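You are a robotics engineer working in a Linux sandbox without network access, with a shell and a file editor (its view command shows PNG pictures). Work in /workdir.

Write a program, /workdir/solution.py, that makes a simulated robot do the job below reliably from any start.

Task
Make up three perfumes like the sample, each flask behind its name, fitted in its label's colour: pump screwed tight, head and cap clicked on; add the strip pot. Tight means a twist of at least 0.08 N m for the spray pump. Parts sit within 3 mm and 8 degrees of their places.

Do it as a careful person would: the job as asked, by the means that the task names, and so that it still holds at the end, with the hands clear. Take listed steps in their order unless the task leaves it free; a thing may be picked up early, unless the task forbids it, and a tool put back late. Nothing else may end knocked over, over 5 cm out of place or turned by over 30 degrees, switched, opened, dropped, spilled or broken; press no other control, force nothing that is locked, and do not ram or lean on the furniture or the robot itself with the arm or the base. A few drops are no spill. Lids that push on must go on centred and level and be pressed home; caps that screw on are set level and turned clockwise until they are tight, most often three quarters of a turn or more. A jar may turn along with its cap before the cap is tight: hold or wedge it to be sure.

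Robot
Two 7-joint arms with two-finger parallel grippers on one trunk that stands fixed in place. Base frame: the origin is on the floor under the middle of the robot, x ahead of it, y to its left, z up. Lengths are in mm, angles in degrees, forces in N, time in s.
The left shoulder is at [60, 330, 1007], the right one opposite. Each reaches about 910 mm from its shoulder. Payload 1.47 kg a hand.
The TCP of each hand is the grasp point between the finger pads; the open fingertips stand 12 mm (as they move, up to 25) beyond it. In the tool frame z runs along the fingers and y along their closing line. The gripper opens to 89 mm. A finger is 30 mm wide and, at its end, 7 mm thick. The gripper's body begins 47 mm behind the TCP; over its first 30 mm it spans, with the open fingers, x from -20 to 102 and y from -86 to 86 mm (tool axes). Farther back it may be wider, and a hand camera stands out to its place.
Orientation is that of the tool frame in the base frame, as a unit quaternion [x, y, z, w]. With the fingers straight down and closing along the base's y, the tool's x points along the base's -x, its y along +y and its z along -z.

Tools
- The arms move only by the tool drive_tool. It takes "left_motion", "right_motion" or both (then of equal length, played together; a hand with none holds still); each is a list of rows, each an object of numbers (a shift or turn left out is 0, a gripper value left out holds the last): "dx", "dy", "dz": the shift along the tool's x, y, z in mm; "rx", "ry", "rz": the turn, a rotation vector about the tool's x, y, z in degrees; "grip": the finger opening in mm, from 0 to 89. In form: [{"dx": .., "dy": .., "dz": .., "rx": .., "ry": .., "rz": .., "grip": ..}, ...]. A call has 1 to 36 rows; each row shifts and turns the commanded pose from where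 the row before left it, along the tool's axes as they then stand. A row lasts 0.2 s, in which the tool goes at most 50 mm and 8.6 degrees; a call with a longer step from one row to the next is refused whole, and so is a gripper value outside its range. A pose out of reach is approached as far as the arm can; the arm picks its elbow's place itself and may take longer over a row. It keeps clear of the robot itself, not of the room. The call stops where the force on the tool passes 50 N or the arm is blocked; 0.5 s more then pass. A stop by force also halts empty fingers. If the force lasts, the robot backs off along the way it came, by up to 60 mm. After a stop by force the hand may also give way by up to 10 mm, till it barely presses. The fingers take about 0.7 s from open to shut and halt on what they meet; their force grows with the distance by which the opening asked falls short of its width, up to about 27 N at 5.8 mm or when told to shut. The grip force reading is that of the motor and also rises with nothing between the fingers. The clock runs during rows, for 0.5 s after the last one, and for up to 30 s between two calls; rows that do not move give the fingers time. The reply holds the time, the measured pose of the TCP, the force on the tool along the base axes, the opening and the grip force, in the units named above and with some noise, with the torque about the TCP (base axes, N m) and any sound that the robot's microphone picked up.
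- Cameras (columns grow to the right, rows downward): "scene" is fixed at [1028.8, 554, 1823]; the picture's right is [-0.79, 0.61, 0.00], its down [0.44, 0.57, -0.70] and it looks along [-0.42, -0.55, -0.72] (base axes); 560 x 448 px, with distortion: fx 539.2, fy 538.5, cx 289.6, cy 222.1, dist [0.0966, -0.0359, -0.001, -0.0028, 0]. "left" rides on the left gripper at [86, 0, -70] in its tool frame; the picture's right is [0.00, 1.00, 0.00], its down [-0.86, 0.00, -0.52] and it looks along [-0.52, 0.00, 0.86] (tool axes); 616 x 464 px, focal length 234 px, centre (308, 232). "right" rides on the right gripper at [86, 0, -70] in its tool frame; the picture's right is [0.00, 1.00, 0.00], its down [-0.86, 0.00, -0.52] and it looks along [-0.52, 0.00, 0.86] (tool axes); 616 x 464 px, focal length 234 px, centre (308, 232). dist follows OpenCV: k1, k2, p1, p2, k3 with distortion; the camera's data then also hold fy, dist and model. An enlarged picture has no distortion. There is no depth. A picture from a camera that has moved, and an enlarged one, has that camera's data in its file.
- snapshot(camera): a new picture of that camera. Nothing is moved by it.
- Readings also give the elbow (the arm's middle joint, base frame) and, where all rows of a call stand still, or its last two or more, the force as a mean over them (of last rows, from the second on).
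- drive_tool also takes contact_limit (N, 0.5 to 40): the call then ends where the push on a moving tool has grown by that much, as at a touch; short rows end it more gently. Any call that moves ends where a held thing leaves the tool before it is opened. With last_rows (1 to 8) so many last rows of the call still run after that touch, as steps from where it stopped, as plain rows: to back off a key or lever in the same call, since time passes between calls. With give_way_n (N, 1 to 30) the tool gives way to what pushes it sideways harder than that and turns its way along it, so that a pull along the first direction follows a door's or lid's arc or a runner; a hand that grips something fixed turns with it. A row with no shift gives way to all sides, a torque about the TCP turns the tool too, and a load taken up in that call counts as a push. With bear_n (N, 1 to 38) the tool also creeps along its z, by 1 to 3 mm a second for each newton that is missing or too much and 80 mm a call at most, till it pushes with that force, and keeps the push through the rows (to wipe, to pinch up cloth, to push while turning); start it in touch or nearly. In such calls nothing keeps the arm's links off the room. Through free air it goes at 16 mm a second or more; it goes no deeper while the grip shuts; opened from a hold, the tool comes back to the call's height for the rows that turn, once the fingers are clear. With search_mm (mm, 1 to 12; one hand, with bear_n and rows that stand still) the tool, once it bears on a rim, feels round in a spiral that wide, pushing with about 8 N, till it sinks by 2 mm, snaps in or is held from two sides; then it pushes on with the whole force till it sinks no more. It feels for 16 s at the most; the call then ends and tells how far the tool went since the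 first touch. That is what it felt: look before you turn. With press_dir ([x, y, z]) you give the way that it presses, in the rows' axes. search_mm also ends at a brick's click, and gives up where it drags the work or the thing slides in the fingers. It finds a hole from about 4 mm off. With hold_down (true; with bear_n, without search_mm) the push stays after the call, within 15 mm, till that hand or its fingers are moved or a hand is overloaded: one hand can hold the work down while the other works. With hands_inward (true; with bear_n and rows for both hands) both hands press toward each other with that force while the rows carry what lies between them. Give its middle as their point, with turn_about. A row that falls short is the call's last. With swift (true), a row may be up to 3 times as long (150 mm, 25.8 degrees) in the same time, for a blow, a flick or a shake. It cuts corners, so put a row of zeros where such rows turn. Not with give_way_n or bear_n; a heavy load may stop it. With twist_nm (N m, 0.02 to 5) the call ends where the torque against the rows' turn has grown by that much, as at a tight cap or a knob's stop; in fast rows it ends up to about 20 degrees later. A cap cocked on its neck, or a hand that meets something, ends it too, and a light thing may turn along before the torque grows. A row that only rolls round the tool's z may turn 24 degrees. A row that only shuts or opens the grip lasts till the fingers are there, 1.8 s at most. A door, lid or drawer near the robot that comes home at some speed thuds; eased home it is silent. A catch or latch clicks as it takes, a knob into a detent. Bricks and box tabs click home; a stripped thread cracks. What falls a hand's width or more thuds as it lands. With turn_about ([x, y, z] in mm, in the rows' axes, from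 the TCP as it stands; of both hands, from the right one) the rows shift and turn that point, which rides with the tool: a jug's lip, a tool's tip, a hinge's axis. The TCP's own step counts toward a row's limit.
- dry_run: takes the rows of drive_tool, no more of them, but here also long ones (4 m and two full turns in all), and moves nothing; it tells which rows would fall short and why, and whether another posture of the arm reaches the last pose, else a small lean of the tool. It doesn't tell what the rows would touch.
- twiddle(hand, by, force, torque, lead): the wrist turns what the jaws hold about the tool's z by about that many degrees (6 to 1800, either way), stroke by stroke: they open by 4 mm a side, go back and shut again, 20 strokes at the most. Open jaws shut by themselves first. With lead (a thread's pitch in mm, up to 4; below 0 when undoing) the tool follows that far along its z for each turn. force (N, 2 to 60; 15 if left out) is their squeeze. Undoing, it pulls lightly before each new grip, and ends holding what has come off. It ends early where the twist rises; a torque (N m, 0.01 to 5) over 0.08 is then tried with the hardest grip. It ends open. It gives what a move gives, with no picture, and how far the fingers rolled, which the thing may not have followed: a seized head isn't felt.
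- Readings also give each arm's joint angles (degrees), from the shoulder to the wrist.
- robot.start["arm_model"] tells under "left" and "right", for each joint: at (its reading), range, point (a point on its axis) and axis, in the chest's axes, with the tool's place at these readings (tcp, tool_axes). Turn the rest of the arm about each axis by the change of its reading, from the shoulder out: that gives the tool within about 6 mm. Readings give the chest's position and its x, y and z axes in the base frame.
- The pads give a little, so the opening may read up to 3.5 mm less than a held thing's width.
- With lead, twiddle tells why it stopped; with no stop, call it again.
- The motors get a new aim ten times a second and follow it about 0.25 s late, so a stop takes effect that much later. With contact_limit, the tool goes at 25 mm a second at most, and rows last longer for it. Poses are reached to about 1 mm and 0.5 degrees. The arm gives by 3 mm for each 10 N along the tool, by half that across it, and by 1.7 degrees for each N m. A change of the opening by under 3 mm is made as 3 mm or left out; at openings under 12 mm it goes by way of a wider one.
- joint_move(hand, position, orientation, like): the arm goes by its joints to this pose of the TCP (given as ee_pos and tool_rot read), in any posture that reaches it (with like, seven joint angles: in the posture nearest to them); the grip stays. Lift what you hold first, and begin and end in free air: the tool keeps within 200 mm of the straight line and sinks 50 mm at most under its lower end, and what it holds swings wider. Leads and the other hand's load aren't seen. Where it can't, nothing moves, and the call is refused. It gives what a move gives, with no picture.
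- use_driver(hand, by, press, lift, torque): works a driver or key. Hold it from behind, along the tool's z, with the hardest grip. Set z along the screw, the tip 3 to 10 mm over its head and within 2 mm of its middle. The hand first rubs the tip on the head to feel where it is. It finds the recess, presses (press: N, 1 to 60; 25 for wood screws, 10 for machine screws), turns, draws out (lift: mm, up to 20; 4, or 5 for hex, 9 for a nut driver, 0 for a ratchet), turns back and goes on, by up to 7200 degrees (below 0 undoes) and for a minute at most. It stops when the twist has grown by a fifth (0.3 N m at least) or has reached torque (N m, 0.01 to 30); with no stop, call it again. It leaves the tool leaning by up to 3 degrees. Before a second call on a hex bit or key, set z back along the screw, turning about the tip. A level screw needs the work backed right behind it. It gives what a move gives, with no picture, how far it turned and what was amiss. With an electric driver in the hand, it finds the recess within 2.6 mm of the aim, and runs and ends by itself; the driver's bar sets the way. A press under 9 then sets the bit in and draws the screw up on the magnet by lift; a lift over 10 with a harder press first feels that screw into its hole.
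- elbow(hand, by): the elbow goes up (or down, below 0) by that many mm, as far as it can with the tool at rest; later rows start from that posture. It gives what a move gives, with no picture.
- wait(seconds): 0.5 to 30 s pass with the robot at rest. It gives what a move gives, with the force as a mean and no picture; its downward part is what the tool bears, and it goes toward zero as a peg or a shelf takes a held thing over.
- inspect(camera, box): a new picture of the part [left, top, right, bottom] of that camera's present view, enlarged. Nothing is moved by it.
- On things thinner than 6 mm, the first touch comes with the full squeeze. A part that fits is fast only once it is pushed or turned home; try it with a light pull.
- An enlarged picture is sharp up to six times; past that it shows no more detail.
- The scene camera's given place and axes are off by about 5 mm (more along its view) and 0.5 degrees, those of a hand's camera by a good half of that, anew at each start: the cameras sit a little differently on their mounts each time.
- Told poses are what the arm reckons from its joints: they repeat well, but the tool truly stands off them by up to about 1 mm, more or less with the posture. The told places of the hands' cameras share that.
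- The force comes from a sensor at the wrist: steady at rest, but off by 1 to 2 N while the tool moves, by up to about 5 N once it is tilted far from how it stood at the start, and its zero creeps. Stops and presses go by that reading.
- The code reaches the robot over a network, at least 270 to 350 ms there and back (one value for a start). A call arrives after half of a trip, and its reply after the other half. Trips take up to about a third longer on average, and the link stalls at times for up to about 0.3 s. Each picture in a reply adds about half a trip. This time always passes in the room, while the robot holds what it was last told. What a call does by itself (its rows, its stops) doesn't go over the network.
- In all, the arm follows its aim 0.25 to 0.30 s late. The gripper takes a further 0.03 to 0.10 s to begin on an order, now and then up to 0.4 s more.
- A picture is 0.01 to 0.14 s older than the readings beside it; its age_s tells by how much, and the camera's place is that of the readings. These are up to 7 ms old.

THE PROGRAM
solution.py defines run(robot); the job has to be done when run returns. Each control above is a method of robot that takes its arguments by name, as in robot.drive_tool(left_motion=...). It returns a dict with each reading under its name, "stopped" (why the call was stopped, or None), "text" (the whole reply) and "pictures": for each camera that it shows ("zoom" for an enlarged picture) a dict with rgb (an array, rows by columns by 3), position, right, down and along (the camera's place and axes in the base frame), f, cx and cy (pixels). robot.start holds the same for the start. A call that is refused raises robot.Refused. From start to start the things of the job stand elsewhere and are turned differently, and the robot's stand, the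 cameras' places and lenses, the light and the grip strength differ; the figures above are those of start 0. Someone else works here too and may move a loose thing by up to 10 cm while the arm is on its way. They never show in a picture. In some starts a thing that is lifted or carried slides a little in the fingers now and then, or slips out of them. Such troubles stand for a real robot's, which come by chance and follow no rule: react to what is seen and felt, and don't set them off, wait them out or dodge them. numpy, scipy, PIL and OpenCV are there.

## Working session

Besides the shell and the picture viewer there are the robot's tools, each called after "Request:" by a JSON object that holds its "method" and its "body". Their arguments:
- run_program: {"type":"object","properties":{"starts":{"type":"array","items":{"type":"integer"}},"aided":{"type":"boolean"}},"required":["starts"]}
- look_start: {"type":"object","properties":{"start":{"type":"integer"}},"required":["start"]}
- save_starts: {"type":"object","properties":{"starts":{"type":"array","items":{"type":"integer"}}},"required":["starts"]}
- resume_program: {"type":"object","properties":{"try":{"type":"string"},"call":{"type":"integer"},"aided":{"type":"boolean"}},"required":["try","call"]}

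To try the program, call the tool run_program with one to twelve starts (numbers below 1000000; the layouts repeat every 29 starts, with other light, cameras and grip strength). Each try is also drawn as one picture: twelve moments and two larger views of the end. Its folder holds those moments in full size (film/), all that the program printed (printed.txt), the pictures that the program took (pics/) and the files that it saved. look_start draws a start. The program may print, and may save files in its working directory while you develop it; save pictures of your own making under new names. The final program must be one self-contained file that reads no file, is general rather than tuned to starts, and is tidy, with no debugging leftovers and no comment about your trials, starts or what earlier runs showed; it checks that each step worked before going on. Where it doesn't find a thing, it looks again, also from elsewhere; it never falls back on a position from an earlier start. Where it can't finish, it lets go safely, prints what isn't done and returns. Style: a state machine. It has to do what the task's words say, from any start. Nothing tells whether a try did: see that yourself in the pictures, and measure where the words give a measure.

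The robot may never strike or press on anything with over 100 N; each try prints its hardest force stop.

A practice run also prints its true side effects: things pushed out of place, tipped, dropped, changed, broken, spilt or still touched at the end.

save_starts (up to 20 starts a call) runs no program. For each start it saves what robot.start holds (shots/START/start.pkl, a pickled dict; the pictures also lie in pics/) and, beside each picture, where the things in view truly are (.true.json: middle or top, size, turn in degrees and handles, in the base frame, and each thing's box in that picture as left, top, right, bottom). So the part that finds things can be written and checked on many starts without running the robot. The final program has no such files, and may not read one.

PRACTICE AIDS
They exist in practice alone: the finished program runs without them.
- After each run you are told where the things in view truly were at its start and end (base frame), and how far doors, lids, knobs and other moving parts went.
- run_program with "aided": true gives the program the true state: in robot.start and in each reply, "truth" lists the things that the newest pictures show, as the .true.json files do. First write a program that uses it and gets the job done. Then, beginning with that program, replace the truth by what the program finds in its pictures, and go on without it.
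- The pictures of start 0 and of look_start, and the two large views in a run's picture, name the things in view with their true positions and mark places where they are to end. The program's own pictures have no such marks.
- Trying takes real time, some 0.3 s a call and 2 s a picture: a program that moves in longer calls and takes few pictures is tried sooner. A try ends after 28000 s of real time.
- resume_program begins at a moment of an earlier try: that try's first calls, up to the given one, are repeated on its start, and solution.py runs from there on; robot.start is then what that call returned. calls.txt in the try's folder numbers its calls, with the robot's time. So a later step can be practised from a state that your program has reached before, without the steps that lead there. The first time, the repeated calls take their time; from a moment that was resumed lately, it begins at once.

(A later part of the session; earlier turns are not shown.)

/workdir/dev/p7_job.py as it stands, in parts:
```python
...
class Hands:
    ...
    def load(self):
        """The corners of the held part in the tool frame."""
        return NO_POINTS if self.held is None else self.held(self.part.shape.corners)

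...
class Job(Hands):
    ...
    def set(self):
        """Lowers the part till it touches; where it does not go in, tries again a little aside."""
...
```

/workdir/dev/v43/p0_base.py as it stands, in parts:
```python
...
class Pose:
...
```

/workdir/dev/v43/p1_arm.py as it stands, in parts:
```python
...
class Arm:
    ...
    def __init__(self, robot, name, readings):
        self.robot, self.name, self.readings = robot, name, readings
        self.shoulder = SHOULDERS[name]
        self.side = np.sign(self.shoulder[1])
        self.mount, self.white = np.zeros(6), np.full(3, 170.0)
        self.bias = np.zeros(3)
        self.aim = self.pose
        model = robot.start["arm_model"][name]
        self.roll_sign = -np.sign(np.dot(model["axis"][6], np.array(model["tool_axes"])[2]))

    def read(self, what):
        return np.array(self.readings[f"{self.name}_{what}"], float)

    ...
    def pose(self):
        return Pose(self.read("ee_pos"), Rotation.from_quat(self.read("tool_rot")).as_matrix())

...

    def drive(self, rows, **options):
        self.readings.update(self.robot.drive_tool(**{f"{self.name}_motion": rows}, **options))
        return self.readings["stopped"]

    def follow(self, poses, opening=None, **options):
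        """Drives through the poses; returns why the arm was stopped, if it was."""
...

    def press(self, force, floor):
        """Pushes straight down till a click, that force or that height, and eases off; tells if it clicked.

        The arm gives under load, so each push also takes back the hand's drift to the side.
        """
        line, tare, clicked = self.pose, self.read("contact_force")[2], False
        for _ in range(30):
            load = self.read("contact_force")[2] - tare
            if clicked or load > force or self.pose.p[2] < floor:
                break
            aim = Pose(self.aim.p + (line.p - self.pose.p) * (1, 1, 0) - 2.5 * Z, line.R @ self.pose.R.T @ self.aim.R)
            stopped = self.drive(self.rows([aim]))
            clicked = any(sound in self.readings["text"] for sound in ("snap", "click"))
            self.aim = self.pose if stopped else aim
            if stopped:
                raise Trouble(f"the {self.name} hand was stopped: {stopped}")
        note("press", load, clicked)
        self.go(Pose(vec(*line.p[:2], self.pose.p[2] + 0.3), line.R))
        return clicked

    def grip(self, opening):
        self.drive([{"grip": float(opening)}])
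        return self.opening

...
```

```bash
cd /workdir/dev; cat cl.py no.py build.sh final.sh dbg.py; ls /workdir; ls /workdir/runs 2>/dev/null | tail -5
```

```text
import sys,pickle,glob,numpy as np
from scipy.spatial.transform import Rotation as Ro
# cl.py run start from to : calls
L=pickle.load(open(glob.glob('/workdir/runs/%s_start%s/log.pkl'%tuple(sys.argv[1:3]))[0],'rb'))
for c in L['calls']:
    if int(sys.argv[3])<=c['n']<=int(sys.argv[4]):
        h=([k[:-7] for k in c['kw'] if 'motion' in k]+[c['kw'].get('camera'),c['kw'].get('hand')]); h=[x for x in h if x]; h=h[0] if h else 'left'; r=c['read']
        kw=' '.join('%s=%s'%(k[:7],v) for k,v in c['kw'].items() if k not in('box','camera'))
        if c['name']=='drive_tool': print(c['n'],kw,r[h+'_ee_pos'],'F',r[h+'_contact_force'],'w',r[h+'_opening'],'J',[round(j) for j in r[h+'_joint angles']],c['extra'][:120])
        elif c['name']!='inspect': print(c['n'],c['name'],kw,c['extra'][:330])
import sys,pickle,glob,numpy as np
# nt.py run start [filters]: print notes
def fmt(v):
    if isinstance(v,tuple): return ''
    if isinstance(v,np.ndarray): return '['+' '.join('%.1f'%x if abs(v).max()>0.6 else '%.2f'%x for x in v)+']'
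    if isinstance(v,(float,np.floating)): return '%.2f'%v
    return str(v)[:70]
for d in sorted(glob.glob('/workdir/runs/%s_start%s'%(sys.argv[1],sys.argv[2]))):
    L=pickle.load(open(d+'/log.pkl','rb')); print('==',d[-8:])
    for n in L['notes']:
        s='%d/%d '%n[:2]+' '.join(fmt(v) for v in n[2:])
        if len(sys.argv)<4 or any(f in s for f in sys.argv[3:]): print(s)
#!/bin/bash
cd /workdir/dev; cat p[0-9]*.py "$@" > ../solution.py; python3 -m py_compile ../solution.py
#!/bin/sh
# the tidy build: modules without the logging lines
cd /workdir/dev && cat p[0-9]*.py | grep -v '^ *note(' > ../solution.py

import pickle, time, traceback
LOG=[]; NOTES=[]; CALLS=[]
class Spy:
    def __init__(s,robot):
        s.r=robot; s.start=robot.start; s.Refused=robot.Refused; s.last=robot.start; s.n=0
    def __getattr__(s,name):
        def call(**kw):
            s.n+=1
            r=getattr(s.r,name)(**kw)
            if 'time_s' in r and 'left_ee_pos' in r: s.last=r
            read={k:v for k,v in s.last.items() if k not in('pictures','text','truth','arm_model')}
            extra=' | '.join(l for l in r['text'].split('\n') if not l.startswith(('left','right','chest','time_s')))
            if name=='dry_run': extra=r['text']
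            CALLS.append(dict(n=s.n,name=name,kw={k:(len(v) if 'motion' in k else v) for k,v in kw.items()},read=read,extra=extra[:400],state=STATE[0],
                aims={a.name:(a.aim.p,a.aim.R) for a in JOB[0].arms} if JOB else None))
            if r.get('pictures'):
                pic=dict(list(r['pictures'].values())[0]); pic['jpg']=cv2.imencode('.jpg',pic.pop('rgb')[...,::-1],[cv2.IMWRITE_JPEG_QUALITY,97,cv2.IMWRITE_JPEG_SAMPLING_FACTOR,cv2.IMWRITE_JPEG_SAMPLING_FACTOR_444])[1]
                a=[a for a in JOB[0].arms if a.name==kw.get('camera')]
                LOG.append(dict(n=s.n,tag=STATE[0],hand=kw.get('camera'),pic=pic,truth=r.get('truth'),read=read))
            return r
        return call
STATE=['']; JOB=[]
def plain(v):
    if isinstance(v,Pose): return ('pose',v.p,v.R)
    if isinstance(v,Part): return v.name
    if isinstance(v,Plan):
        f=lambda h:'%d/%d'%(angle_between(h.R[:,2],-Z),v.arm.roll(h))
        return '%s%.1f %s>%s w%d%s'%(v.arm.name[0],v.cost,f(v.start@v.grasp),f(v.goal@v.grasp),v.width,'' if v.final else ' REST')
    return v
def note(*a):
    NOTES.append((JOB[0].robot.n,len(LOG)-1)+tuple(plain(v) for v in a))
def run(robot):
    job=Job(Spy(robot)); JOB.append(job)
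    for st in State:
        f=getattr(job,st.name.lower(),None)
        if f:
            def g(f=f,st=st):
                STATE[0]=st.name.lower()+' '+(job.part.name if job.part else '')
                try: return f()
                except (Trouble,robot.Refused) as e:
                    note('TROUBLE',st.name,str(e)); print('[%d]'%job.robot.n,end=' '); raise
            setattr(job,st.name.lower(),g)
    if 'inject' in globals(): inject(job)
    try: job.run()
    except Exception: print(traceback.format_exc()[-900:])
    print('calls',job.robot.n,'t',job.readings['time_s'],'cpu %.0f'%time.process_time())
    s=job.site
    pickle.dump(dict(log=LOG,notes=NOTES,calls=CALLS,cal={a.name:(a.mount,a.white,a.bias) for a in job.arms},
        site=s and dict(stand=plain(s.stand),board=plain(s.board),parts=[(p.kind,p.paint,p.name,plain(p.pose)) for p in s.parts])),open('log.pkl','wb'))
__pycache__
dev
lg.py
lg2.py
mont.py
pics
runs
shots
solution.py
start0
tr.py
tr2.py
v
033_start228
033_start230
033_start231
033_start232
033_start236
```

```bash
cd /workdir/dev; cat p6_plan.py
```

```text
# ---------------------------------------------------------------- planning

FINGER_PLAY = 4.0
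NO_POINTS = np.zeros((0, 3))


@dataclass
class Grasps:
    """Ways to hold a part with the same tool axes (in the part's frame): TCP places and their costs."""
    R: np.ndarray
    width: float
    places: np.ndarray
    costs: np.ndarray


@lru_cache(maxsize=None)
def grasps_of(kind, least_share=0.5):
    """All the ways to hold a kind of part with at least that share of its body between the pads."""
    shape, ways = SHAPES[kind], []
    half = shape.half
    for turn, width in [(0, 2 * half[1])] + [(90, 2 * half[0])] * (not shape.round):
        tip = fingertip(width)
        middles = np.array([(x, 0, tip - depth) for x in range(-24, 25, 3) for depth in range(-15, 28, 2)])
        for lean in range(-170, 181, 10):
            R = rot(Z * turn) @ tool_axes(0, lean)
            line = middles[:, None] + np.linspace(-half[2], half[2], 21)[:, None] * R[2]
            on_pad = (abs(line[..., 0]) < 13.5) & (line[..., 2] < tip - 1.5) & (line[..., 2] > tip - 36)
            share = on_pad.mean(1) * half[2] / min(half[2], 11.0)
            offset = np.hypot(middles[:, 0], middles[:, 2] - (tip - 8))
            good = (share > least_share) & (abs(middles[:, 0]) < 27 - 20 * least_share)
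            good &= middles[:, 2] + (shape.corners @ R)[:, 2].min() > -27
            costs = np.interp(share, (0, 0.5, 1), (25, 2.5, 0)) + 0.04 * abs(middles[:, 0]) + 0.03 * offset + turn / 360
            if good.any():
                ways.append(Grasps(R, width, -middles[good] @ R.T, costs[good]))
    if kind in ("pump", "head", "cap"):
        # A lying one can also be pinched by its ends; a pump above its tube and stem.
        width, middle, short = (17.3, 1.65, 4.4) if kind == "pump" else (2 * half[2], 0.0, -5.0)
        across = np.arange(-15.0, 16, 3)
        places = np.c_[0 * across - fingertip(width) - short, across, 0 * across + middle]
        for side in (1, -1):
            ways.append(Grasps(np.array([side * Y, side * Z, X]).T, width, places, 4 + (across / 9) ** 4))
    return ways


class Room:
    """Height maps of all that a hand has to keep clear of, leaving out one part."""

    def __init__(self, site, without=None):
        self.site = site
        self.heights = site.ground.copy()
        for part in site.parts:
            if part is not without and part.pose is not None:
                for corners in part.bodies:
                    site.build(self.heights, corners)
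        self.tight = cv2.dilate(self.heights, cv2.getStructuringElement(cv2.MORPH_ELLIPSE, (5, 5))) + 1.4
        self.wide = cv2.dilate(self.heights, cv2.getStructuringElement(cv2.MORPH_ELLIPSE, (17, 17))) + 4.0
        self.wary = np.maximum(self.wide, site.clutter)

    def depth(self, heights, places, points):
        """For each place of the TCP, how deep the points about it lie under a map."""
        points = points[points[:, 2] + places[:, 2].min() < TABLE_Z + 130]
        spots = places.astype(np.float32)[:, None] + points
        return (self.site.height(heights, spots) - spots[..., 2]).max(1, initial=-100)

    def risk(self, places, R, opening):
        """For each place of the TCP, a cost of the hand's nearness to things; inf where it hits one."""
        fingers, rest = (points @ R.T.astype(np.float32) for points in hand_points(round(opening)))
        risk = np.where(self.depth(self.tight, places, fingers) > 0, np.inf, 0.0)
        free = np.isfinite(risk)
        if free.any():
            places = places[free]
            risk[free] = (np.where(self.depth(self.tight, places, rest) > 0, np.inf, 0.0)
                          + np.where(self.depth(self.wide, places, rest) > 0, 12.0, 0.0)
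                          + np.clip(self.depth(self.wide, places, fingers), 0, 7) * 0.3
                          + np.clip(self.depth(self.wary, places, rest) + 12, 0, 70) * 0.08)
        return risk

    def level(self, poses, opening, load=NO_POINTS):
        """The lowest height of the TCP at which hand and load pass over everything in these poses."""
        points = np.vstack([*hand_points(round(opening)), load])
        return max(pose.p[2] + self.depth(self.wary, pose.p[None], points @ pose.R.T)[0] for pose in poses) + 10


@dataclass
class Plan:
    """How an arm takes a part from one pose to another; the poses are the part's."""
    cost: float
    arm: Arm
    grasp: Pose
    width: float
    start: Pose
    goal: Pose
    final: bool

    @property
    def opening(self):
        return self.width + 2 * FINGER_PLAY


def best_first(options):
    """Of (cost, option) pairs, the options that can be done, the cheapest first."""
    return [option for cost, option in sorted(options, key=lambda pair: pair[0]) if np.isfinite(cost)]


def equivalents(part, pose):
    """The poses that look the same as this one."""
    if not part.shape.round:
        spins = (0, 180)
    elif abs(pose.R[2, 2]) > 0.7:
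        spins = range(0, 360, 15)
    else:
        level = math.degrees(math.atan2(-pose.R[2, 1], -pose.R[2, 0]))
        spins = [level + side + roll for side in (0, 180) for roll in (0, -12, 12, -24, 24)]
    return [pose @ upright(np.zeros(3), spin) for spin in spins]


def access(room, arm, part, pose, ways, lean_cost=0.4):
    """For each set of grasps, the cost of each at this pose and the equivalent pose that gives it."""
    poses, result = equivalents(part, pose), []
    turns = np.array([p.R for p in poses])
    for grasps in ways:
        Rs = turns @ grasps.R
        lean, slant = angle_between(Rs[..., 2], -Z), abs(Rs[:, 2, 1])
        places = pose.p + grasps.places @ turns.transpose(0, 2, 1)
        strain = np.max([arm.strain(places.mean(1) + Z * lift, Rs) for lift in (0, 80)], 0)
        base = strain + lean_cost * (lean / 30) ** 2 + 10 * slant
        base += sum((Rs * miss).sum((1, 2)) > 2.7 for miss in part.misses)
        base[(lean > 91) | (slant > 0.45)] = np.inf
        costs = np.full(places.shape[:2], np.inf)
        for k in np.argsort(base):
            if base[k] < min(20, costs.min() + 2):
                costs[k] = base[k] + room.risk(places[k], Rs[k], grasps.width + 2 * FINGER_PLAY)
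        result.append((costs.min(0), [poses[k] for k in costs.argmin(0)]))
    return result


def combine(arm, ways, picks, puts, final):
    """The best plan for each set of grasps that serves at both ends."""
    plans = []
    for grasps, (pick_costs, starts), (put_costs, goals) in zip(ways, picks, puts):
        costs = grasps.costs + pick_costs + put_costs
        k = costs.argmin()
        if np.isfinite(costs[k]):
            grasp = Pose(grasps.places[k], grasps.R)
            plans.append(Plan(costs[k], arm, grasp, grasps.width, starts[k], goals[k], final))
    return plans


def resting_places(room, part, near, count=3):
    """Poses in which the part can be put down for a while, with room for the hand around it."""
    site, half = room.site, part.shape.half
    flat = (room.heights < BOARD_Z + 1) & (site.clutter <= TABLE_Z)
    flat &= cv2.morphologyEx(site.ground, cv2.MORPH_GRADIENT, np.ones((3, 3))) == 0
    space = cv2.distanceTransform(flat.astype(np.uint8), cv2.DIST_L2, 3)
    spots = plan_points(site.board, np.arange(-65, 90, 10.0), np.arange(-420, 421, 10.0)).reshape(-1, 3)
    low, high = part.shape.corners[:, 2].min(), part.shape.corners[:, 2].max()
    clear = site.height(space, spots) - math.hypot((high - low) / 2, half[0])
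    merit = np.where(clear > 3, np.minimum(clear, 35), -np.inf) - 0.04 * np.linalg.norm(spots - near, axis=1)
    merit -= 0.06 * spots[:, 0] + 12 * (site.height(site.ground, spots) < BOARD_Z - 1)
    poses = []
    for _ in range(count):
        if np.isfinite(merit.max()):
            spot = vec(*spots[merit.argmax(), :2], site.height(site.ground, spots[merit.argmax()]))
            merit[np.linalg.norm(spots - spot, axis=1) < 110] = -np.inf
            for axes, lift, period in site.stances(part):
                if axes[2, 2] < 0.7:
                    lying = [Pose(spot + Z * lift, rot(Z * yaw) @ axes) for yaw in range(0, 360, 30)]
                    poses += [pose.shifted(-pose.R[:, 2] * (high + low) / 2) for pose in lying]
                elif part.kind != "pump":
                    poses += [upright(spot + Z * lift, yaw) for yaw in range(0, period, 45)]
    # The rack's holes take a pump; on its top, a level hand has room to lay down a head.
    if part.kind == "pump":
        poses += [site.board @ upright(RACK + hole + Z * half[2]) for hole in RACK_HOLES]
    if part.kind == "head":
        poses += [site.board @ Pose(RACK + vec(x, 0, half[0]), rot(Z * yaw) @ LYING)
                  for x in (-82, -34) for yaw in range(0, 360, 30)]
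    return [pose for pose in poses if site.height(room.wide, pose.p) < pose.p[2]]


def plan_moves(room, arms, part, target):
    """Plans that bring the part to the target, at once or by way of a resting place; best first."""
    ways = grasps_of(part.kind)
    lean_cost = {"head": 1.5, "cap": 0.8}.get(part.kind, 0.4)
    picks = {arm: access(room, arm, part, part.pose, ways) for arm in arms}
    puts = {arm: access(room, arm, part, target, ways, lean_cost) for arm in arms}
    plans = [plan for arm in arms for plan in combine(arm, ways, picks[arm], puts[arm], True)]
    if min([plan.cost for plan in plans], default=np.inf) > 11:
        for rest in resting_places(room, part, (part.pose.p + target.p) / 2):
            there = {arm: access(room, arm, part, rest, ways) for arm in arms}
            onward = [plan.cost for arm in arms for plan in combine(arm, ways, there[arm], puts[arm], True)]
            first = [plan for arm in arms for plan in combine(arm, ways, picks[arm], there[arm], False)]
            if onward and first:
                plans.append(min(first, key=lambda plan: plan.cost))
                plans[-1].cost += min(onward) + 1
    return sorted(plans, key=lambda plan: plan.cost)


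def plan_aside(room, arms, part, away_from):
    """Plans that move the part to a resting place away from a point; best first."""
    ways, plans = grasps_of(part.kind, 0.1), []
    if part.kind == "head":
        # A head is about as tall as it is wide, so it can be taken from any side, however it lies.
        part = replace(part, pose=upright(part.pose.p))
    picks = {arm: access(room, arm, part, part.pose, ways) for arm in arms}
    for rest in resting_places(room, part, part.pose.p, 4):
        if np.linalg.norm(rest.p - away_from) > 90 and (rest.R[2, 2] > 0.7 or not part.standing):
            rest = Pose(rest.p, part.pose.R) if part.standing else rest
            for arm in arms:
                plans += combine(arm, ways, picks[arm], access(room, arm, part, rest, ways), False)
    return sorted(plans, key=lambda plan: plan.cost)


def plan_rest(room, arm, part, held, width):
    """Poses of the hand that put down the part that it holds; best first."""
    grasp = held.inverse()
    ways = [Grasps(grasp.R, width, grasp.p[None], np.zeros(1))]
    options = [access(room, arm, part, rest, ways)[0] for rest in resting_places(room, part, arm.pose.p, 4)]
    return best_first([(costs[0], poses[0] @ grasp) for costs, poses in options])


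def around(room, arm, point, hand, opening):
    """A pose of the hand turned clockwise about the vertical through a point, by steps of 15, with costs."""
    poses = [upright(point, -spin) @ hand for spin in range(0, 360, 15)]
    costs = [max(arm.strain(p.p, p.R), arm.strain(p.p + 40 * Z, p.R)) + room.risk(p.p[None], p.R, opening)[0]
             for p in poses]
    return poses, np.array(costs)


def plan_stroke(room, arms, pump):
    """The arm, its first pose and the sweep of a clockwise stroke about the pump's axis; best first."""
    options, width = [], 2 * pump.shape.half[0]
    for arm, lean in itertools.product(arms, (0, 8, 16, 24, 32)):
        R = tool_axes(0, lean)
        corner = R @ vec(-15.5 if lean else 0, 0, fingertip(width))
        tip = R @ vec(-lean / 5, 0, fingertip(width) - 8)
        place = vec(-tip[0], 0, -corner[2] - pump.shape.half[2] + 2.2)
        poses, costs = around(room, arm, pump.pose.p, Pose(place, R), width + 2 * FINGER_PLAY)
        for first, steps in itertools.product(range(24), (4, 6, 8, 10)):
            worst = np.roll(costs, -first)[:steps + 1].max()
            options.append((worst + lean / 8 - steps / 5, (arm, poses[first], 15 * steps)))
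    return best_first(options)


def plan_push(room, arms, top):
    """The arm and the pose in which its shut fingertips touch a level face; best first."""
    options = []
    for arm, lean in itertools.product(arms, (0, 8, 16, 24, 32)):
        R = tool_axes(0, lean)
        poses, costs = around(room, arm, top, Pose(-R @ vec(-13 if lean else 0, 0, fingertip(0)), R), 0)
        options += [(cost + lean / 8 + arm.aim.turn_to(pose) / 180, (arm, pose)) for cost, pose in zip(costs, poses)]
    return best_first(options)


def plan_look(room, arm, point, sight):
    """TCP poses that show the point from about the direction of sight; best first."""
    inward = unit((arm.shoulder - point) * (1, 1, 0))
    options = []
    for yaw, lean in itertools.product(range(-90, 91, 30), range(0, 51, 10)):
        R = tool_axes(heading(-inward) + yaw, lean)
        for give, distance in itertools.product((0, 0.2, 0.4, 0.7), (225, 290, 350)):
            direction = unit(sight + give * inward)
            right, down, along = -direction @ R @ CAMERA.R
            if abs(right) < 0.7 * along and -0.75 * along < down < 0.1 * along:
                pose = Pose(point + distance * direction - R @ CAMERA.p, R)
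                cost = arm.strain(pose.p, R) + 8 * give + 3 * (1 - along) + arm.aim.turn_to(pose) / 90
                ray = point + np.arange(6, 100, 3.0)[:, None] * direction
                cost += 5 * np.any(room.site.height(room.tight, ray) > ray[:, 2]) + distance / 20
                if room.level([pose], arm.opening) < pose.p[2] + 6:
                    options.append((cost, pose))
    return best_first(options)
```

```bash
cd /workdir/dev; python3 no.py 033 227 'black cap' press; python3 cl.py 033 227 425 462
```

```text
== start227
135/33 press 0.10 False
203/36 press 4.50 False
324/42 press 5.90 True
325/42 pressed gold head True -4.32
348/45 press 10.80 True
349/45 pressed black head True -5.18
370/48 press 7.90 True
371/48 pressed red head True -4.42
399/53 press 13.10 False
400/53 pressed gold cap False -12.03
413/53 press 15.90 True
419/55 look black cap 0.99 [-0.00 -0.00 0.04] 
419/55 ends black cap 0.04 0.13
422/55 plan black cap 0 l1.4 10/-25>9/-66 w28
423/56 there black cap 0.99 [0.00 -0.37 0.01] 1.00 
425/57 there black cap 0.97 [-0.12 -0.03 0.03] 0.99 
426/57 grip black cap 28.80 28.80
430/57 set black cap 0 [0.7 -0.0 -11.1]
436/57 press 15.50 False
437/57 pressed black cap False -11.27
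459/57 press 40.30 False
460/57 pushed black cap False [-0.3 -0.9 1.1]
462/58 check black cap 0.74 [0.9 1.5 0.3]
527/74 press 13.60 False
528/74 pressed red cap False -10.68
546/74 press 23.00 True
570/81 check black cap 0.99 [1.2 -1.0 0.7]
426 left_mo=1 [661.8, 271.0, 810.1] F [-0.7, -0.6, -0.3] w 28.8 J [4, 31, 0, 105, 6, 35, -30] 
427 dry_run left_mo=5 every row is in reach
428 left_mo=15 [654.8, 31.2, 914.8] F [-0.8, -0.4, -0.8] w 28.8 J [13, 39, 16, 73, -1, 64, -64] 
429 left_mo=1 [654.9, 31.6, 914.5] F [-0.7, -0.5, -0.8] w 28.8 J [13, 39, 16, 73, -1, 64, -64] 
430 left_mo=21 contact=4.0 [655.4, 31.5, 872.0] F [-0.8, -0.6, 0.1] w 28.8 J [13, 42, 16, 76, -1, 59, -65] stopped in row 20 (left hand): the force on the tool changed by as much as was asked; the commanded pose now lies on the
431 left_mo=1 [655.5, 31.4, 872.0] F [-1.2, 0.1, 2.4] w 28.8 J [13, 42, 16, 76, -1, 59, -65] 
432 left_mo=1 [655.9, 31.3, 871.9] F [-3.0, 0.7, 6.0] w 28.8 J [13, 42, 16, 76, -1, 59, -65] 
433 left_mo=1 [655.8, 31.1, 871.8] F [-2.3, 0.5, 8.0] w 28.8 J [13, 42, 16, 76, -2, 59, -64] 
434 left_mo=1 [655.9, 30.7, 871.5] F [-3.8, 1.7, 11.7] w 28.8 J [13, 42, 16, 76, -2, 59, -64] 
435 left_mo=1 [655.8, 31.0, 871.4] F [-2.1, 0.6, 12.8] w 28.8 J [13, 42, 16, 76, -1, 58, -65] 
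436 left_mo=1 [655.9, 31.0, 871.3] F [-2.6, 0.6, 15.6] w 28.8 J [13, 42, 16, 76, -1, 58, -65] 
437 left_mo=1 [655.4, 30.8, 871.8] F [-0.3, 0.1, 0.5] w 28.8 J [13, 42, 16, 76, -1, 59, -64] 
438 left_mo=1 [655.4, 30.7, 871.7] F [-0.6, -0.7, -0.4] w 36.8 J [13, 42, 16, 76, -1, 59, -64] heard: snap
439 left_mo=3 [654.7, 30.9, 904.7] F [-0.5, -0.6, -0.6] w 36.8 J [13, 40, 16, 74, -1, 63, -64] 
440 dry_run left_mo=3 every row is in reach
441 dry_run left_mo=3 every row is in reach
442 left_mo=6 [655.0, 25.9, 902.9] F [-0.6, -0.5, -0.4] w 0.0 J [20, 45, 12, 64, -9, 72, -58] 
443 left_mo=1 [655.0, 25.9, 903.2] F [-0.8, -0.2, -0.8] w 0.0 J [20, 45, 12, 64, -9, 72, -58] 
444 left_mo=8 contact=4.0 [655.3, 25.9, 890.1] F [-0.7, -0.5, 0.3] w 0.0 J [20, 45, 12, 65, -9, 71, -58] stopped in row 8 (left hand): the force on the tool changed by as much as was asked; the commanded pose now lies on the 
445 left_mo=1 [655.5, 25.8, 890.1] F [-1.2, -0.1, 2.2] w 0.0 J [20, 45, 12, 65, -9, 70, -58] 
446 left_mo=1 [655.4, 25.9, 890.0] F [-1.2, 0.0, 6.0] w 0.0 J [20, 45, 12, 65, -9, 71, -58] 
447 left_mo=1 [655.7, 25.7, 890.0] F [-2.5, 1.1, 9.2] w 0.0 J [20, 45, 12, 65, -9, 70, -58] 
448 left_mo=1 [655.6, 25.4, 889.9] F [-2.9, 1.5, 11.5] w 0.0 J [20, 45, 12, 65, -9, 70, -58] 
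449 left_mo=1 [655.9, 25.5, 889.8] F [-3.4, 1.0, 13.9] w 0.0 J [20, 45, 12, 65, -9, 70, -58] 
450 left_mo=1 [655.6, 25.5, 889.7] F [-2.3, 0.9, 16.9] w 0.0 J [20, 45, 12, 65, -9, 71, -58] 
451 left_mo=1 [655.7, 25.4, 889.7] F [-3.3, 1.0, 19.4] w 0.0 J [20, 45, 12, 65, -9, 70, -58] 
452 left_mo=1 [655.7, 25.5, 889.7] F [-3.7, 1.4, 22.5] w 0.0 J [20, 45, 12, 65, -9, 70, -58] 
453 left_mo=1 [655.7, 25.9, 889.7] F [-3.6, 0.6, 24.7] w 0.0 J [20, 45, 12, 66, -9, 70, -58] 
454 left_mo=1 [656.0, 25.4, 889.6] F [-4.0, 0.7, 28.1] w 0.0 J [20, 46, 12, 64, -9, 71, -58] 
455 left_mo=1 [656.0, 25.4, 889.6] F [-3.7, 0.9, 30.1] w 0.0 J [20, 46, 12, 64, -9, 71, -58] 
456 left_mo=1 [656.0, 25.5, 889.5] F [-4.4, 0.5, 33.4] w 0.0 J [20, 45, 12, 65, -9, 70, -58] 
457 left_mo=1 [655.5, 25.6, 889.5] F [-2.1, 0.3, 34.9] w 0.0 J [20, 45, 12, 66, -9, 69, -58] 
458 left_mo=1 [655.9, 25.1, 889.5] F [-2.9, 0.3, 36.9] w 0.0 J [20, 46, 12, 64, -9, 71, -58] 
459 left_mo=1 [655.8, 25.4, 889.4] F [-4.2, -0.5, 40.6] w 0.0 J [20, 45, 12, 65, -9, 70, -58] 
460 left_mo=2 [654.4, 25.9, 890.5] F [0.0, -1.1, 0.7] w 0.0 J [20, 45, 12, 65, -9, 71, -58] 
461 left_mo=1 [654.5, 25.9, 903.7] F [-0.6, -0.3, 0.0] w 0.0 J [20, 45, 12, 63, -9, 73, -59] 
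```

```bash
cd /workdir/dev; cat > t38.py <<'E'
import sys,pickle,glob,numpy as np
# where are snaps heard, and pushes without click
for d in sorted(glob.glob('/workdir/runs/0[23]*_start*/log.pkl')):
    L=pickle.load(open(d,'rb'))
    name=d.split('/')[3]
    if name[:3] not in sys.argv[1:]: continue
    snaps=[(c['n'],c['state']) for c in L['calls'] if 'snap' in c['extra'] or 'click' in c['extra']]
    pu=[(n[0],n[2],n[3],n[4],np.round(n[5] if np.isscalar(n[5]) else n[5][2],1)) for n in L['notes'] if n[2] in('pushed',) and not n[4]]
    print(name,len(snaps),'parts',len(set(s[1].split(' ',1)[1] for s in snaps)),pu)
E
python3 t38.py 020 021 022 023 024 032 033
```

```text
020_start116 6 parts 6 []
020_start117 6 parts 6 []
020_start130 6 parts 6 []
020_start131 6 parts 6 []
020_start133 6 parts 6 []
020_start134 6 parts 6 []
020_start136 6 parts 6 []
020_start137 6 parts 6 []
020_start140 6 parts 6 []
020_start141 6 parts 6 []
020_start142 4 parts 4 []
020_start144 6 parts 6 []
021_start12 5 parts 5 []
021_start13 6 parts 6 []
021_start19 6 parts 6 []
021_start2 5 parts 5 []
021_start22 2 parts 2 []
021_start3 6 parts 6 []
021_start5 4 parts 4 []
021_start55 6 parts 6 []
021_start7 4 parts 4 []
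021_start8 4 parts 4 []
022_start0 6 parts 6 []
022_start11 6 parts 6 []
022_start12 2 parts 2 []
022_start14 6 parts 6 []
022_start16 5 parts 5 []
022_start17 6 parts 6 []
022_start21 4 parts 4 []
022_start24 4 parts 4 []
022_start28 2 parts 2 []
022_start4 4 parts 4 []
022_start8 6 parts 6 []
022_start9 6 parts 6 []
024_start113 0 parts 0 []
024_start122 0 parts 0 []
024_start207 0 parts 0 []
024_start209 0 parts 0 []
024_start59 0 parts 0 []
024_start62 0 parts 0 []
024_start64 0 parts 0 []
024_start78 0 parts 0 []
024_start81 0 parts 0 []
024_start84 0 parts 0 []
024_start88 0 parts 0 []
024_start93 0 parts 0 []
032_start212 6 parts 6 []
032_start238 6 parts 6 []
033_start219 6 parts 6 []
033_start220 6 parts 6 []
033_start221 6 parts 6 []
033_start222 6 parts 6 []
033_start224 6 parts 6 []
033_start225 5 parts 5 []
033_start227 6 parts 6 [(460, 'pushed', 'black cap', False, np.float64(1.1))]
033_start228 6 parts 6 []
033_start230 6 parts 6 []
033_start231 6 parts 6 []
033_start232 6 parts 6 []
033_start236 6 parts 6 []
```

```bash
cd /workdir/dev; python3 no.py 033 220 'gold cap' TROUBLE | head -60; python3 no.py 033 225 'strip pot' | head -40; cat > t39.py <<'E'
import pickle,glob,re,collections
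C=collections.Counter()
for d in sorted(glob.glob('/workdir/runs/0[23]*_start*/log.pkl')):
    L=pickle.load(open(d,'rb'))
    for c in L['calls']:
        for m in re.findall(r'heard: ([^|]*)',c['extra']): C[(m.strip(),c['state'].split()[0],c['state'].split()[-1])]+=1
for k,v in sorted(C.items()): print(k,v)
E
python3 t39.py
```

```text
== start220
372/51 look gold cap 0.93 [-0.05 0.09 0.34] 
372/51 ends gold cap 0.11 0.76
375/51 plan gold cap 0 l9.9 19/118>70/-100 w28
376/52 there gold cap 0.91 [-0.16 -0.03 0.01] 1.00 
378/53 there gold cap 0.91 [-0.11 0.24 0.01] 1.00 
379/53 grip gold cap 28.20 28.80
383/53 set gold cap 0 [0.2 0.4 -2.4]
389/53 pressed gold cap False -3.58
392/53 set gold cap 1 [0.7 0.4 -1.7]
398/53 pressed gold cap False -3.18
401/53 set gold cap 2 [-0.2 1.7 -3.1]
407/53 pressed gold cap False -3.88
410/53 set gold cap 3 [-0.3 -0.7 -2.9]
415/53 pressed gold cap False -3.58
418/53 set gold cap 4 [1.7 0.8 -0.3]
425/53 pressed gold cap False -3.68
428/53 set gold cap 5 [-0.5 1.2 -3.0]
434/53 pressed gold cap False -3.28
437/53 set gold cap 6 [0.7 0.5 1.4]
445/53 pressed gold cap False -3.88
448/53 set gold cap 7 [-0.7 0.7 1.1]
455/53 pressed gold cap False -4.08
458/53 set gold cap 8 [-0.03 -0.04 -0.48]
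464/53 pressed gold cap False -2.18
467/53 set gold cap 9 [0.9 1.2 1.7]
473/53 pressed gold cap False 1.92
476/53 set gold cap 10 [-0.04 0.51 0.42]
483/53 pressed gold cap False -3.38
486/53 set gold cap 11 [0.5 0.4 1.3]
491/53 pressed gold cap False 1.42
494/53 set gold cap 12 [0.3 0.9 11.2]
497/53 set gold cap 13 [-0.6 0.3 -0.7]
503/53 pressed gold cap False -2.18
504/53 TROUBLE SET the gold cap does not go to its place
537/61 offers [('gold cap', np.float64(0.35), [653.0, 43.0, 859.0], np.float64(1.0),
537/61 scan [('gold cap', ([621.0, 149.0, 782.0], np.False_)), ('black cap', ([666
642/75 look gold cap 0.92 [0.11 -0.09 0.23] 
642/75 ends gold cap 0.06 0.60
645/75 plan gold cap 0 l8.6 19/42>70/-101 w28
646/76 there gold cap 0.90 [0.03 0.14 -0.00] 1.00 
648/77 there gold cap 0.87 [-0.34 -0.32 0.01] 0.99 
649/77 grip gold cap 28.50 28.80
653/77 set gold cap 0 [-1.2 0.1 1.7]
659/77 pressed gold cap False 1.91
662/77 set gold cap 1 [0.2 -0.0 1.6]
672/77 pressed gold cap False -9.79
693/77 pushed gold cap True [-0.3 -0.8 -0.2]
695/78 check gold cap 0.78 [1.7 -1.6 0.1]
733/86 check gold cap 0.85 [2.1 -0.9 0.4]
== start225
939/170 look strip pot 0.86 [0.06 0.33 0.06] 
942/170 plan strip pot 0 r10.4 10/94>9/82 w30 REST
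943/171 there strip pot 0.86 [-0.36 0.10 0.03] 1.00 
945/172 there strip pot 0.74 [-0.14 0.35 -0.02] 1.00 
946/172 grip strip pot 29.30 30.00
950/172 set strip pot 0 [0.5 0.9 0.1]
955/173 look strip pot 0.95 [0.8 0.4 0.1] 
958/173 plan strip pot 0 r3.6 39/-77>50/92 w30
959/174 there strip pot 0.89 [0.06 -0.26 0.07] 1.00 
961/175 there strip pot 0.66 [1.4 -1.4 -0.2] 0.98 
962/175 grip strip pot 29.30 30.00
966/175 set strip pot 0 [-0.1 -0.8 14.2]
969/175 set strip pot 1 [0.1 0.4 14.4]
972/175 set strip pot 2 [-0.6 -0.4 14.0]
975/175 set strip pot 3 [0.1 0.1 14.2]
978/175 set strip pot 4 [0.1 0.5 15.1]
981/175 set strip pot 5 [0.1 -0.4 14.2]
984/175 set strip pot 6 [-0.1 0.2 14.6]
987/175 set strip pot 7 [-0.6 -0.0 15.2]
990/175 set strip pot 8 [0.5 -0.2 14.5]
993/175 set strip pot 9 [0.8 -0.2 15.2]
996/175 set strip pot 10 [-1.4 -0.1 14.2]
999/175 set strip pot 11 [1.1 -0.3 14.2]
1002/175 set strip pot 12 [0.0 0.3 15.2]
1005/175 set strip pot 13 [-0.8 -0.3 14.3]
1006/175 TROUBLE SET the strip pot does not go to its place
1038/183 scan [('red cap', ([647.0, 218.0, 786.0], np.True_)), ('strip pot', ([651.0
1043/184 look strip pot 0.93 [-0.4 0.6 0.0] 
1046/184 plan strip pot 0 r1.8 9/48>10/15 w30
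1047/185 there strip pot 0.82 [-0.10 0.36 0.00] 1.00 
1049/186 there strip pot 0.79 [-0.17 0.07 0.00] 0.95 
1050/186 grip strip pot 30.00 30.00
1055/186 set strip pot 0 [-0.1 -0.9 10.4]
1058/186 set strip pot 1 [0.17 0.53 0.06]
1061/187 check strip pot 0.67 [-0.1 0.7 0.6]
1066/190 check strip pot 0.73 [0.50 0.56 0.28]
('snap', 'push', 'cap') 98
('snap', 'push', 'head') 2
('snap', 'release', 'cap') 1
('snap', 'set', 'cap') 28
('snap', 'set', 'head') 129
('thud', 'carry', 'cap') 10
('thud', 'carry', 'flask') 3
('thud', 'carry', 'head') 14
('thud, thud', 'carry', 'head') 2
('thud, thud', 'carry', 'pump') 1
```

```bash
cd /workdir/dev; cat p4_things.py p5_site.py
```

```text
# ---------------------------------------------------------------- the parts

@dataclass
class Piece:
    """A convex piece of a part. Its paint is "own" for the part's colour, or None if hard to see."""
    paint: str
    radius: float
    corners: np.ndarray


def turned(paint, *profile):
    """A round piece from the (height, radius) points of its profile."""
    rings = [circle(Z * z, radius, 28 if radius > 5 else 10)[0] for z, radius in profile]
    return Piece(paint, max(radius for _, radius in profile), np.vstack(rings))


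def rounded_block(half, radius):
    ball = unit(np.array([p for p in itertools.product((-1, 0, 1), repeat=3) if any(p)], float))
    inner = corners_of([radius - half, half - radius])
    corners = [c + radius * b for c in inner for b in ball if (b * c >= 0).all()]
    return Piece("own", half.min(), np.array(corners))


@dataclass
class Shape:
    """A kind of part, about the middle of the body that it is held by, with z along its axis."""
    half: np.ndarray
    pieces: list
    round: bool = True

    @cached_property
    def corners(self):
        return np.vstack([piece.corners for piece in self.pieces])


SHAPES = {
    "flask": Shape(vec(13, 19, 26), [rounded_block(vec(13, 19, 26), 3.0),
                                     turned(None, (26, 7.4), (37, 7.4))], round=False),
    "pump": Shape(vec(10.7, 10.7, 7), [turned("own", (-7, 10.7), (6.3, 10.7), (7, 10)),
                                       turned("own", (7, 6), (10.3, 5.8)),
                                       turned("white", (10.3, 2), (17, 2)),
                                       turned("white", (-7, 3.8), (-13, 3.8), (-17, 1.5)),
                                       turned("white", (-17, 1.5), (-50, 1.5))]),
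    "head": Shape(vec(6.9, 6.9, 6), [turned("own", (-6, 6.9), (5.3, 6.9), (6, 6.2))]),
    "cap": Shape(vec(14.4, 14.4, 18), [turned("own", (-18, 14.4), (16.8, 14.4), (18, 13.2))]),
    "pot": Shape(vec(15, 15, 25), [turned("own", (-25, 14), (-24, 15), (25, 15)),
                                   turned("white", (25, 6.8), (58, 7.8))]),
    "sample": Shape(vec(13, 19, 26), [rounded_block(vec(13, 19, 26), 3.0),
                                      turned(None, (26, 14.4), (63, 14.4))], round=False)}
LYING = rot(Y * 90)


@dataclass(eq=False)
class Part:
    """A thing of the job. Hints tell where it may be, decoys where it is not, misses how a hand failed."""
    kind: str
    paint: str
    name: str
    pose: Pose = None
    hints: list = field(default_factory=list)
    decoys: list = field(default_factory=list)
    misses: list = field(default_factory=list)

    @property
    def shape(self):
        return SHAPES[self.kind]

    @property
    def standing(self):
        return abs(self.pose.R[2, 2]) > 0.7

    @property
    def bodies(self):
        """The corners of each piece where it is now."""
        return [self.pose(piece.corners) for piece in self.shape.pieces]

    def paint_of(self, piece):
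        return self.paint if piece.paint == "own" else piece.paint

    def mirrors(self, pose):
        """Glossy sides that stand upright mirror the ground; then only the top face is distinct."""
        return self.paint in ("black", "gold") and abs(pose.R[2, 2]) > 0.9

    def outline(self, view, pose, spacing, top_only=False):
        """For each piece, the points and tangents (own frame) of its outline against the background."""
        hulls = []
        for piece in self.shape.pieces:
            corners = piece.corners
            if top_only and piece.paint == "own":
                rise = corners[:, 2] * np.sign(pose.R[2, 2])
                corners = corners[rise > rise.max() - 1.5]
            pixels = view.project(pose(corners))
            order = cv2.convexHull(pixels.astype(np.float32), clockwise=True, returnPoints=False)[:, 0]
            order = np.append(order, order[0])
            hulls.append((piece, corners[order], pixels[order]))
        scale, outlines = view.scale(pose.p), []
        for piece, ring, pixels in hulls:
            run = np.r_[0, np.cumsum(np.linalg.norm(np.diff(pixels, axis=0), axis=1))]
            marks = np.arange(0.5 * spacing * scale, run[-1], spacing * scale)
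            side = np.searchsorted(run, marks) - 1
            tangents = ring[side + 1] - ring[side]
            points = ring[side] + tangents * ((marks - run[side]) / (run[side + 1] - run[side]))[:, None]
            spots, bare = view.project(pose(points)), np.ones(len(points), bool)
            for other, _, polygon in hulls:
                behind = top_only and other.corners[:, 2].max() < piece.corners[:, 2].min()
                if other is not piece and not behind:
                    normals = unit(np.diff(polygon, axis=0))[:, ::-1] * [-1, 1]
                    bare &= (spots @ normals.T - (polygon[:-1] * normals).sum(1)).max(1) > 0.8 * scale
            if piece.paint and bare.any():
                outlines.append((piece, points[bare], unit(tangents[bare])))
        return outlines

    def in_sight(self, view, pose):
        """The share of the part's body that nothing known hides."""
        points = pose(self.shape.pieces[0].corners)
        return view.shows(view.project(points), points[:, 2] + 2).mean()

    def likeness(self, views, pose, shifts=np.zeros((1, 3)), slack=1.0):
        """How well the pictures show this part at the pose, from 0 to 1, for each shift of it."""
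        spacing = self.shape.half[0] / 5 * max(1.0, slack / 1.5)
        views = [view for view in views if view.lookup(view.free, view.project(pose.p + shifts)).any()]
        scores = []
        for top_only in {False, self.mirrors(pose)}:
            sums = {"own": np.zeros((2, len(shifts))), "white": np.zeros((2, len(shifts)))}
            for view in views:
                for piece, points, tangents in self.outline(view, pose, spacing, top_only):
                    merit, seen = self.support(view, piece, pose, points, tangents, shifts, slack)
                    sums[piece.paint] += np.array([(merit * seen).sum(1), seen.sum(1)]) * spacing
            (own, length), (white, white_length) = sums.values()
            scores.append(own / np.maximum(length, 5 * self.shape.half[0])
                          * (0.6 + 0.4 * (white + 30) / (white_length + 30)))
        return np.max(scores, 0)

    def support(self, view, piece, pose, points, tangents, shifts, slack):
        """For each shift and outline point: how like the piece's edge it looks, and if it is in sight."""
        scale = view.scale(pose.p)
        pixels, normals = view.across(pose(points), tangents @ pose.R.T)
        pixels = pixels + (view.project(pose.p + shifts) - view.project(pose.p))[:, None]
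        gap, radius = max(slack * scale, 2.0), piece.radius * scale
        depths = (-0.8 * radius, -0.45 * radius, -min(gap, radius), gap, gap + 2.5 * scale)
        probes = np.stack([pixels + normals * depth for depth in depths])
        paint = view.lookup(view.paints[self.paint_of(piece)], probes)
        inside, outside = 0.65 * paint[:3].max(0) + 0.35 * paint[:3].mean(0), paint[3:].mean(0)
        tones = view.lookup(view.tones, probes[2:4])
        step = np.linalg.norm((tones[0] - tones[1]) * TONE_WEIGHTS, axis=2)
        edge = np.minimum(np.maximum(step / 0.15, 1.3 * (paint[2] - paint[3])), 1)
        if self.paint == "pink":
            # The pot may lie on a cloth of a deeper pink, and its white strips on the white table.
            paler = np.clip((tones[1, ..., 0] - tones[0, ..., 0]) / 0.035, 0, 1)
            edge, outside = np.maximum(edge, paler), outside * (1 - paler) * (piece.paint == "own")
        merit = np.sqrt(inside) * (0.1 + 0.9 * edge) * (1 - 0.8 * outside)
        return merit, view.shows(probes[3], pose(points)[:, 2] + shifts[:, 2:] + 2)

    def fitted(self, views, pose, spread, reaches, axes=np.eye(3)):
        """The pose nearby at which the part's outline lies on the pictures' edges."""
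        def edges_of(view, at):
            outline = self.outline(view, at, self.shape.half[0] / 9, self.mirrors(at))
            return [(self.paint_of(piece), points, tangents) for piece, points, tangents in outline]
        return fit_edges(views, pose, edges_of, spread, reaches, axes)

    def base_likeness(self, views, pose, end):
        """How much an end looks like the lower one; one that is out of sight gets a middling value.

        The lower end of a head or a cap is hollow and looks uneven; that of a flask has no neck.
        """
        half, standing = self.shape.half, bool(abs(pose.R[2, 2]) > 0.7)
        if self.kind == "flask":
            neck = pose(circle(Z * end * (half[2] + 6), 3)[0])
            return 1 - np.mean([view.lookup(view.paints[self.paint], view.project(neck)) for view in views])
        facing = [end * unit(view.camera.p - pose(Z * end * half[2])) @ pose.R[:, 2] for view in views]
        if max(facing) < 0.25:
            return 0.13 if standing else 0.3
        view, shares = views[np.argmax(facing)], (0.1, 0.3, 0.5, 0.72) + (0.8,) * standing
        rings = np.vstack([circle(Z * end * half[2], share * half[0])[0] for share in shares])
        return view.lookup(view.tones, view.project(pose(rings)))[:, 2].std()

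    def right_way_round(self, views, pose):
        """The pose, or the same end for end, as the pictures show it."""
        if self.kind in ("head", "cap") or self.kind == "flask" and abs(pose.R[2, 2]) < 0.7:
            top, bottom = (self.base_likeness(views, pose, end) for end in (1, -1))
            note("ends", self, top, bottom)
            if top > bottom:
                return pose @ Pose(np.zeros(3), rot(X * 180))
        return pose

# ---------------------------------------------------------------- the work place

class Site:
    """What stands where: the board with its rack, the stand, and the parts."""

    def __init__(self, stand, board):
        self.stand, self.board, self.parts = stand, board, []
        self.corner = np.round(board.p[:2]) - (450, 750)
        self.tops = [frame(corners_of([(*(-vec(*size) / 2), 0), (*(vec(*size) / 2), 0)])[::2] + centre)
                     for frame, centre, size in ((board, 0, BOARD_SIZE), (board, PLINTH, PLINTH_SIZE),
                                                 (stand, 0, STAND_SIZE), (board, RACK, RACK_SIZE))]
        self.ground = np.full((900, 1500), TABLE_Z, np.float32)
        for top in self.tops:
            self.build(self.ground, top)
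        self.clutter = np.full_like(self.ground, TABLE_Z)

    def note_clutter(self, views):
        """Takes all beside and behind the board for tall, unless the views show bare table there."""
        points = plan_points(Pose(vec(*self.corner, TABLE_Z)), *(np.arange(0, n, 3.0) for n in self.ground.shape))
        white = [view.lookup(view.paints["white"] & view.free, view.project(points)) for view in views]
        local = self.board.inverse()(points)
        beside = (local[..., 0] > BOARD_SIZE[0] / 2 + 8) | (abs(local[..., 1]) > BOARD_SIZE[1] / 2 + 8)
        unknown = beside & (np.max(white, 0) < 0.6) & (local[..., 0] > -BOARD_SIZE[0] / 2)
        unknown = cv2.morphologyEx(unknown.astype(np.uint8), cv2.MORPH_OPEN, np.ones((3, 3)))
        unknown = cv2.dilate(unknown, np.ones((7, 7))).repeat(3, 0).repeat(3, 1)
        self.clutter = np.float32(TABLE_Z) + np.float32(110) * unknown

    def build(self, heights, corners):
        """Raises a height map to the top of a convex body."""
        cells = corners[:, :2] - self.corner
        low = np.clip(np.floor(cells.min(0)).astype(int) - 1, 0, np.array(heights.shape) - 2)
        high = np.maximum(np.ceil(cells.max(0)).astype(int) + 2, low + 1)
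        window = heights[low[0]:high[0], low[1]:high[1]]
        body = np.zeros_like(window)
        fill_hull(body, (cells - low)[:, ::-1], corners[:, 2].max())
        np.maximum(window, body, out=window)

    def height(self, heights, points):
        """A height map's values under the points."""
        i = np.clip((points[..., 0] - (self.corner[0] - 0.5)).astype(np.int32), 0, heights.shape[0] - 1)
        j = np.clip((points[..., 1] - (self.corner[1] - 0.5)).astype(np.int32), 0, heights.shape[1] - 1)
        return heights[i, j]

    # -- finding parts

    def stances(self, part):
        """The ways that a part can rest: its axes, its middle's height, and the turn that repeats it."""
        half = part.shape.half
        if not part.shape.round:
            return [(np.eye(3), half[2], 180), (LYING, half[0], 180), (rot(X * 90), half[1], 180)]
        return [(np.eye(3), half[2], 1), (LYING, half[0], 180 if part.kind in ("head", "cap") else 360)]

    def candidates(self, part, views):
        """Rough poses (with their likeness) on and around the board, best first."""
        radius, found = part.shape.half[0], []
        step = max(2.0, radius / 4.5)
        grid = plan_points(self.board.shifted(-BOARD_Z * Z), np.arange(-160, 260, step), np.arange(-470, 470, step))
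        ground = self.height(self.ground, grid)
        for axes, lift, period in self.stances(part):
            points = grid + Z * (ground + lift)[..., None]
            pixels = [view.project(points) for view in views]
            seen = np.array([view.shows(p, points[..., 2] + 8) for view, p in zip(views, pixels)])
            paint = np.array([cv2.blur(view.lookup(view.paints[part.paint], p), (7, 7))
                              for view, p in zip(views, pixels)])
            likely = (np.minimum(paint, 0.5) * seen).sum(0) > 0.3 * np.maximum(seen.sum(0), 1)
            if part.kind == "pump":
                likely &= (ground > RACK_Z - 5) == (period == 1)
            points = points[likely]
            tiles = np.unique(np.floor(points[:, :2] / 45), axis=0, return_inverse=True)[1].ravel()
            for tile in range(tiles.max(initial=-1) + 1):
                spots = points[tiles == tile]
                middle = spots.mean(0)
                poses = [Pose(middle, rot(Z * yaw) @ axes) for yaw in range(0, period, 15)]
                scores = np.array([part.likeness(views, pose, spots - middle, 2.5) for pose in poses])
                k, n = np.unravel_index(scores.argmax(), scores.shape)
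                found.append((scores[k, n], Pose(spots[n], poses[k].R)))
        return sorted(found, key=lambda item: -item[0])

    def settle(self, part, views, pose):
        """The exact pose and likeness of a part that rests near this pose."""
        if abs(pose.R[2, 2]) < 0.7 or not part.shape.round:
            shifts = plan_points(Pose(np.zeros(3)), *[np.arange(-4.5, 5, 1.5)] * 2).reshape(-1, 3)
            poses = [Pose(pose.p, rot(Z * yaw) @ pose.R) for yaw in range(-16, 17, 4)]
            scores = np.array([part.likeness(views, p, shifts, 1.5) for p in poses])
            k, n = np.unravel_index(scores.argmax(), scores.shape)
            pose = poses[k].shifted(shifts[n])
        pose = part.fitted(views, pose, vec(8, 8, 0.2, 0.2, 0.2, 10), (3, 2, 1))
        return part.likeness(views, pose)[0], pose

    def stance_at(self, part, views, pose):
        """Of this pose and the other ways to rest at its place, the one whose outline fits most sharply."""
        foot = vec(*pose.p[:2], self.height(self.ground, pose.p))
        others = [Pose(foot + Z * lift, rot(Z * yaw) @ axes)
                  for axes, lift, period in self.stances(part) for yaw in range(0, period, 30)]
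        poses = [self.settle(part, views, rough)[1] for rough in [pose] + others]
        return max(poses, key=lambda exact: part.likeness(views, exact, slack=0.4)[0])

    def astray(self, point):
        """How unlikely a place is for a part, by its distance from the board."""
        outside = abs(self.board.inverse()(point)[:2]) - vec(*BOARD_SIZE) / 2
        return np.clip(outside.max() / 300, 0, 0.25)

    def search(self, parts, views):
        """Looks for these parts; each gets its best place that no other has, or None."""
        for view in views:
            view.hide_behind(self.tops)
        offers = []
        for part in parts:
            rough = [(score, pose) for score, pose in self.candidates(part, views)
                     if all(np.linalg.norm(pose.p - decoy) > 12 for decoy in part.decoys)]
            poses = [pose for score, pose in rough[:6] if score > 0.7 * rough[0][0]]
            offers += [(*self.settle(part, views, pose), part) for pose in part.hints + poses]
            part.pose = None
        for score, pose, part in sorted(offers, key=lambda offer: self.astray(offer[1].p) - offer[0]):
            taken = any(np.linalg.norm(other.pose.p - pose.p) < 0.8 * (other.shape.half[0] + part.shape.half[0])
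                        for other in self.parts if other.pose and (other.paint != part.paint or not other.hints))
            if score > 0.5 and not taken and part.pose is None:
                part.pose = pose
        for part in parts:
            if part.pose is None:
                part.decoys = []
        note("offers", [(part.name, round(score, 2), pose.p.round().tolist(), round(pose.R[2, 2], 1), pose is part.pose) for score, pose, part in offers])
```

```bash
cd /workdir/dev; mkdir -p v45; cp p[0-9]*.py v45/
python3 - <<'E'
import re
s=open('p1_arm.py').read()
s=s.replace('''        self.bias = np.zeros(3)
        self.aim''','''        self.bias, self.clicked = np.zeros(3), False
        self.aim''')
s=s.replace('''    def drive(self, rows, **options):
        self.readings.update(self.robot.drive_tool(**{f"{self.name}_motion": rows}, **options))
''','''    def drive(self, rows, **options):
        """Runs the rows and listens for a click; returns why the arm was stopped, if it was."""
        self.readings.update(self.robot.drive_tool(**{f"{self.name}_motion": rows}, **options))
        self.clicked |= any(sound in self.readings["text"] for sound in ("snap", "click"))
''')
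a=s.index('    def press(self'); b=s.index('    def grip(self')
s=s[:a]+'''    def press(self, force, floor):
        """Pushes straight down till a click, that force or that height, and eases off.

        The arm gives under load, so each push also takes back the hand's drift to the side.
        Returns the force and the height that it got to.
        """
        line, tare = self.pose, self.read("contact_force")[2]
        for _ in range(30):
            load, height = self.read("contact_force")[2] - tare, self.pose.p[2]
            if self.clicked or load > force or height < floor:
                break
            self.aim = Pose(self.aim.p + (line.p - self.pose.p) * (1, 1, 0) - 2.5 * Z,
                            line.R @ self.pose.R.T @ self.aim.R)
'''+s[b:]
E
python3 cl.py 033 225 380 440 | cut -c1-260 | grep -n -B22 -A4 blocked | cut -c1-220
```

```text
(no output)
```

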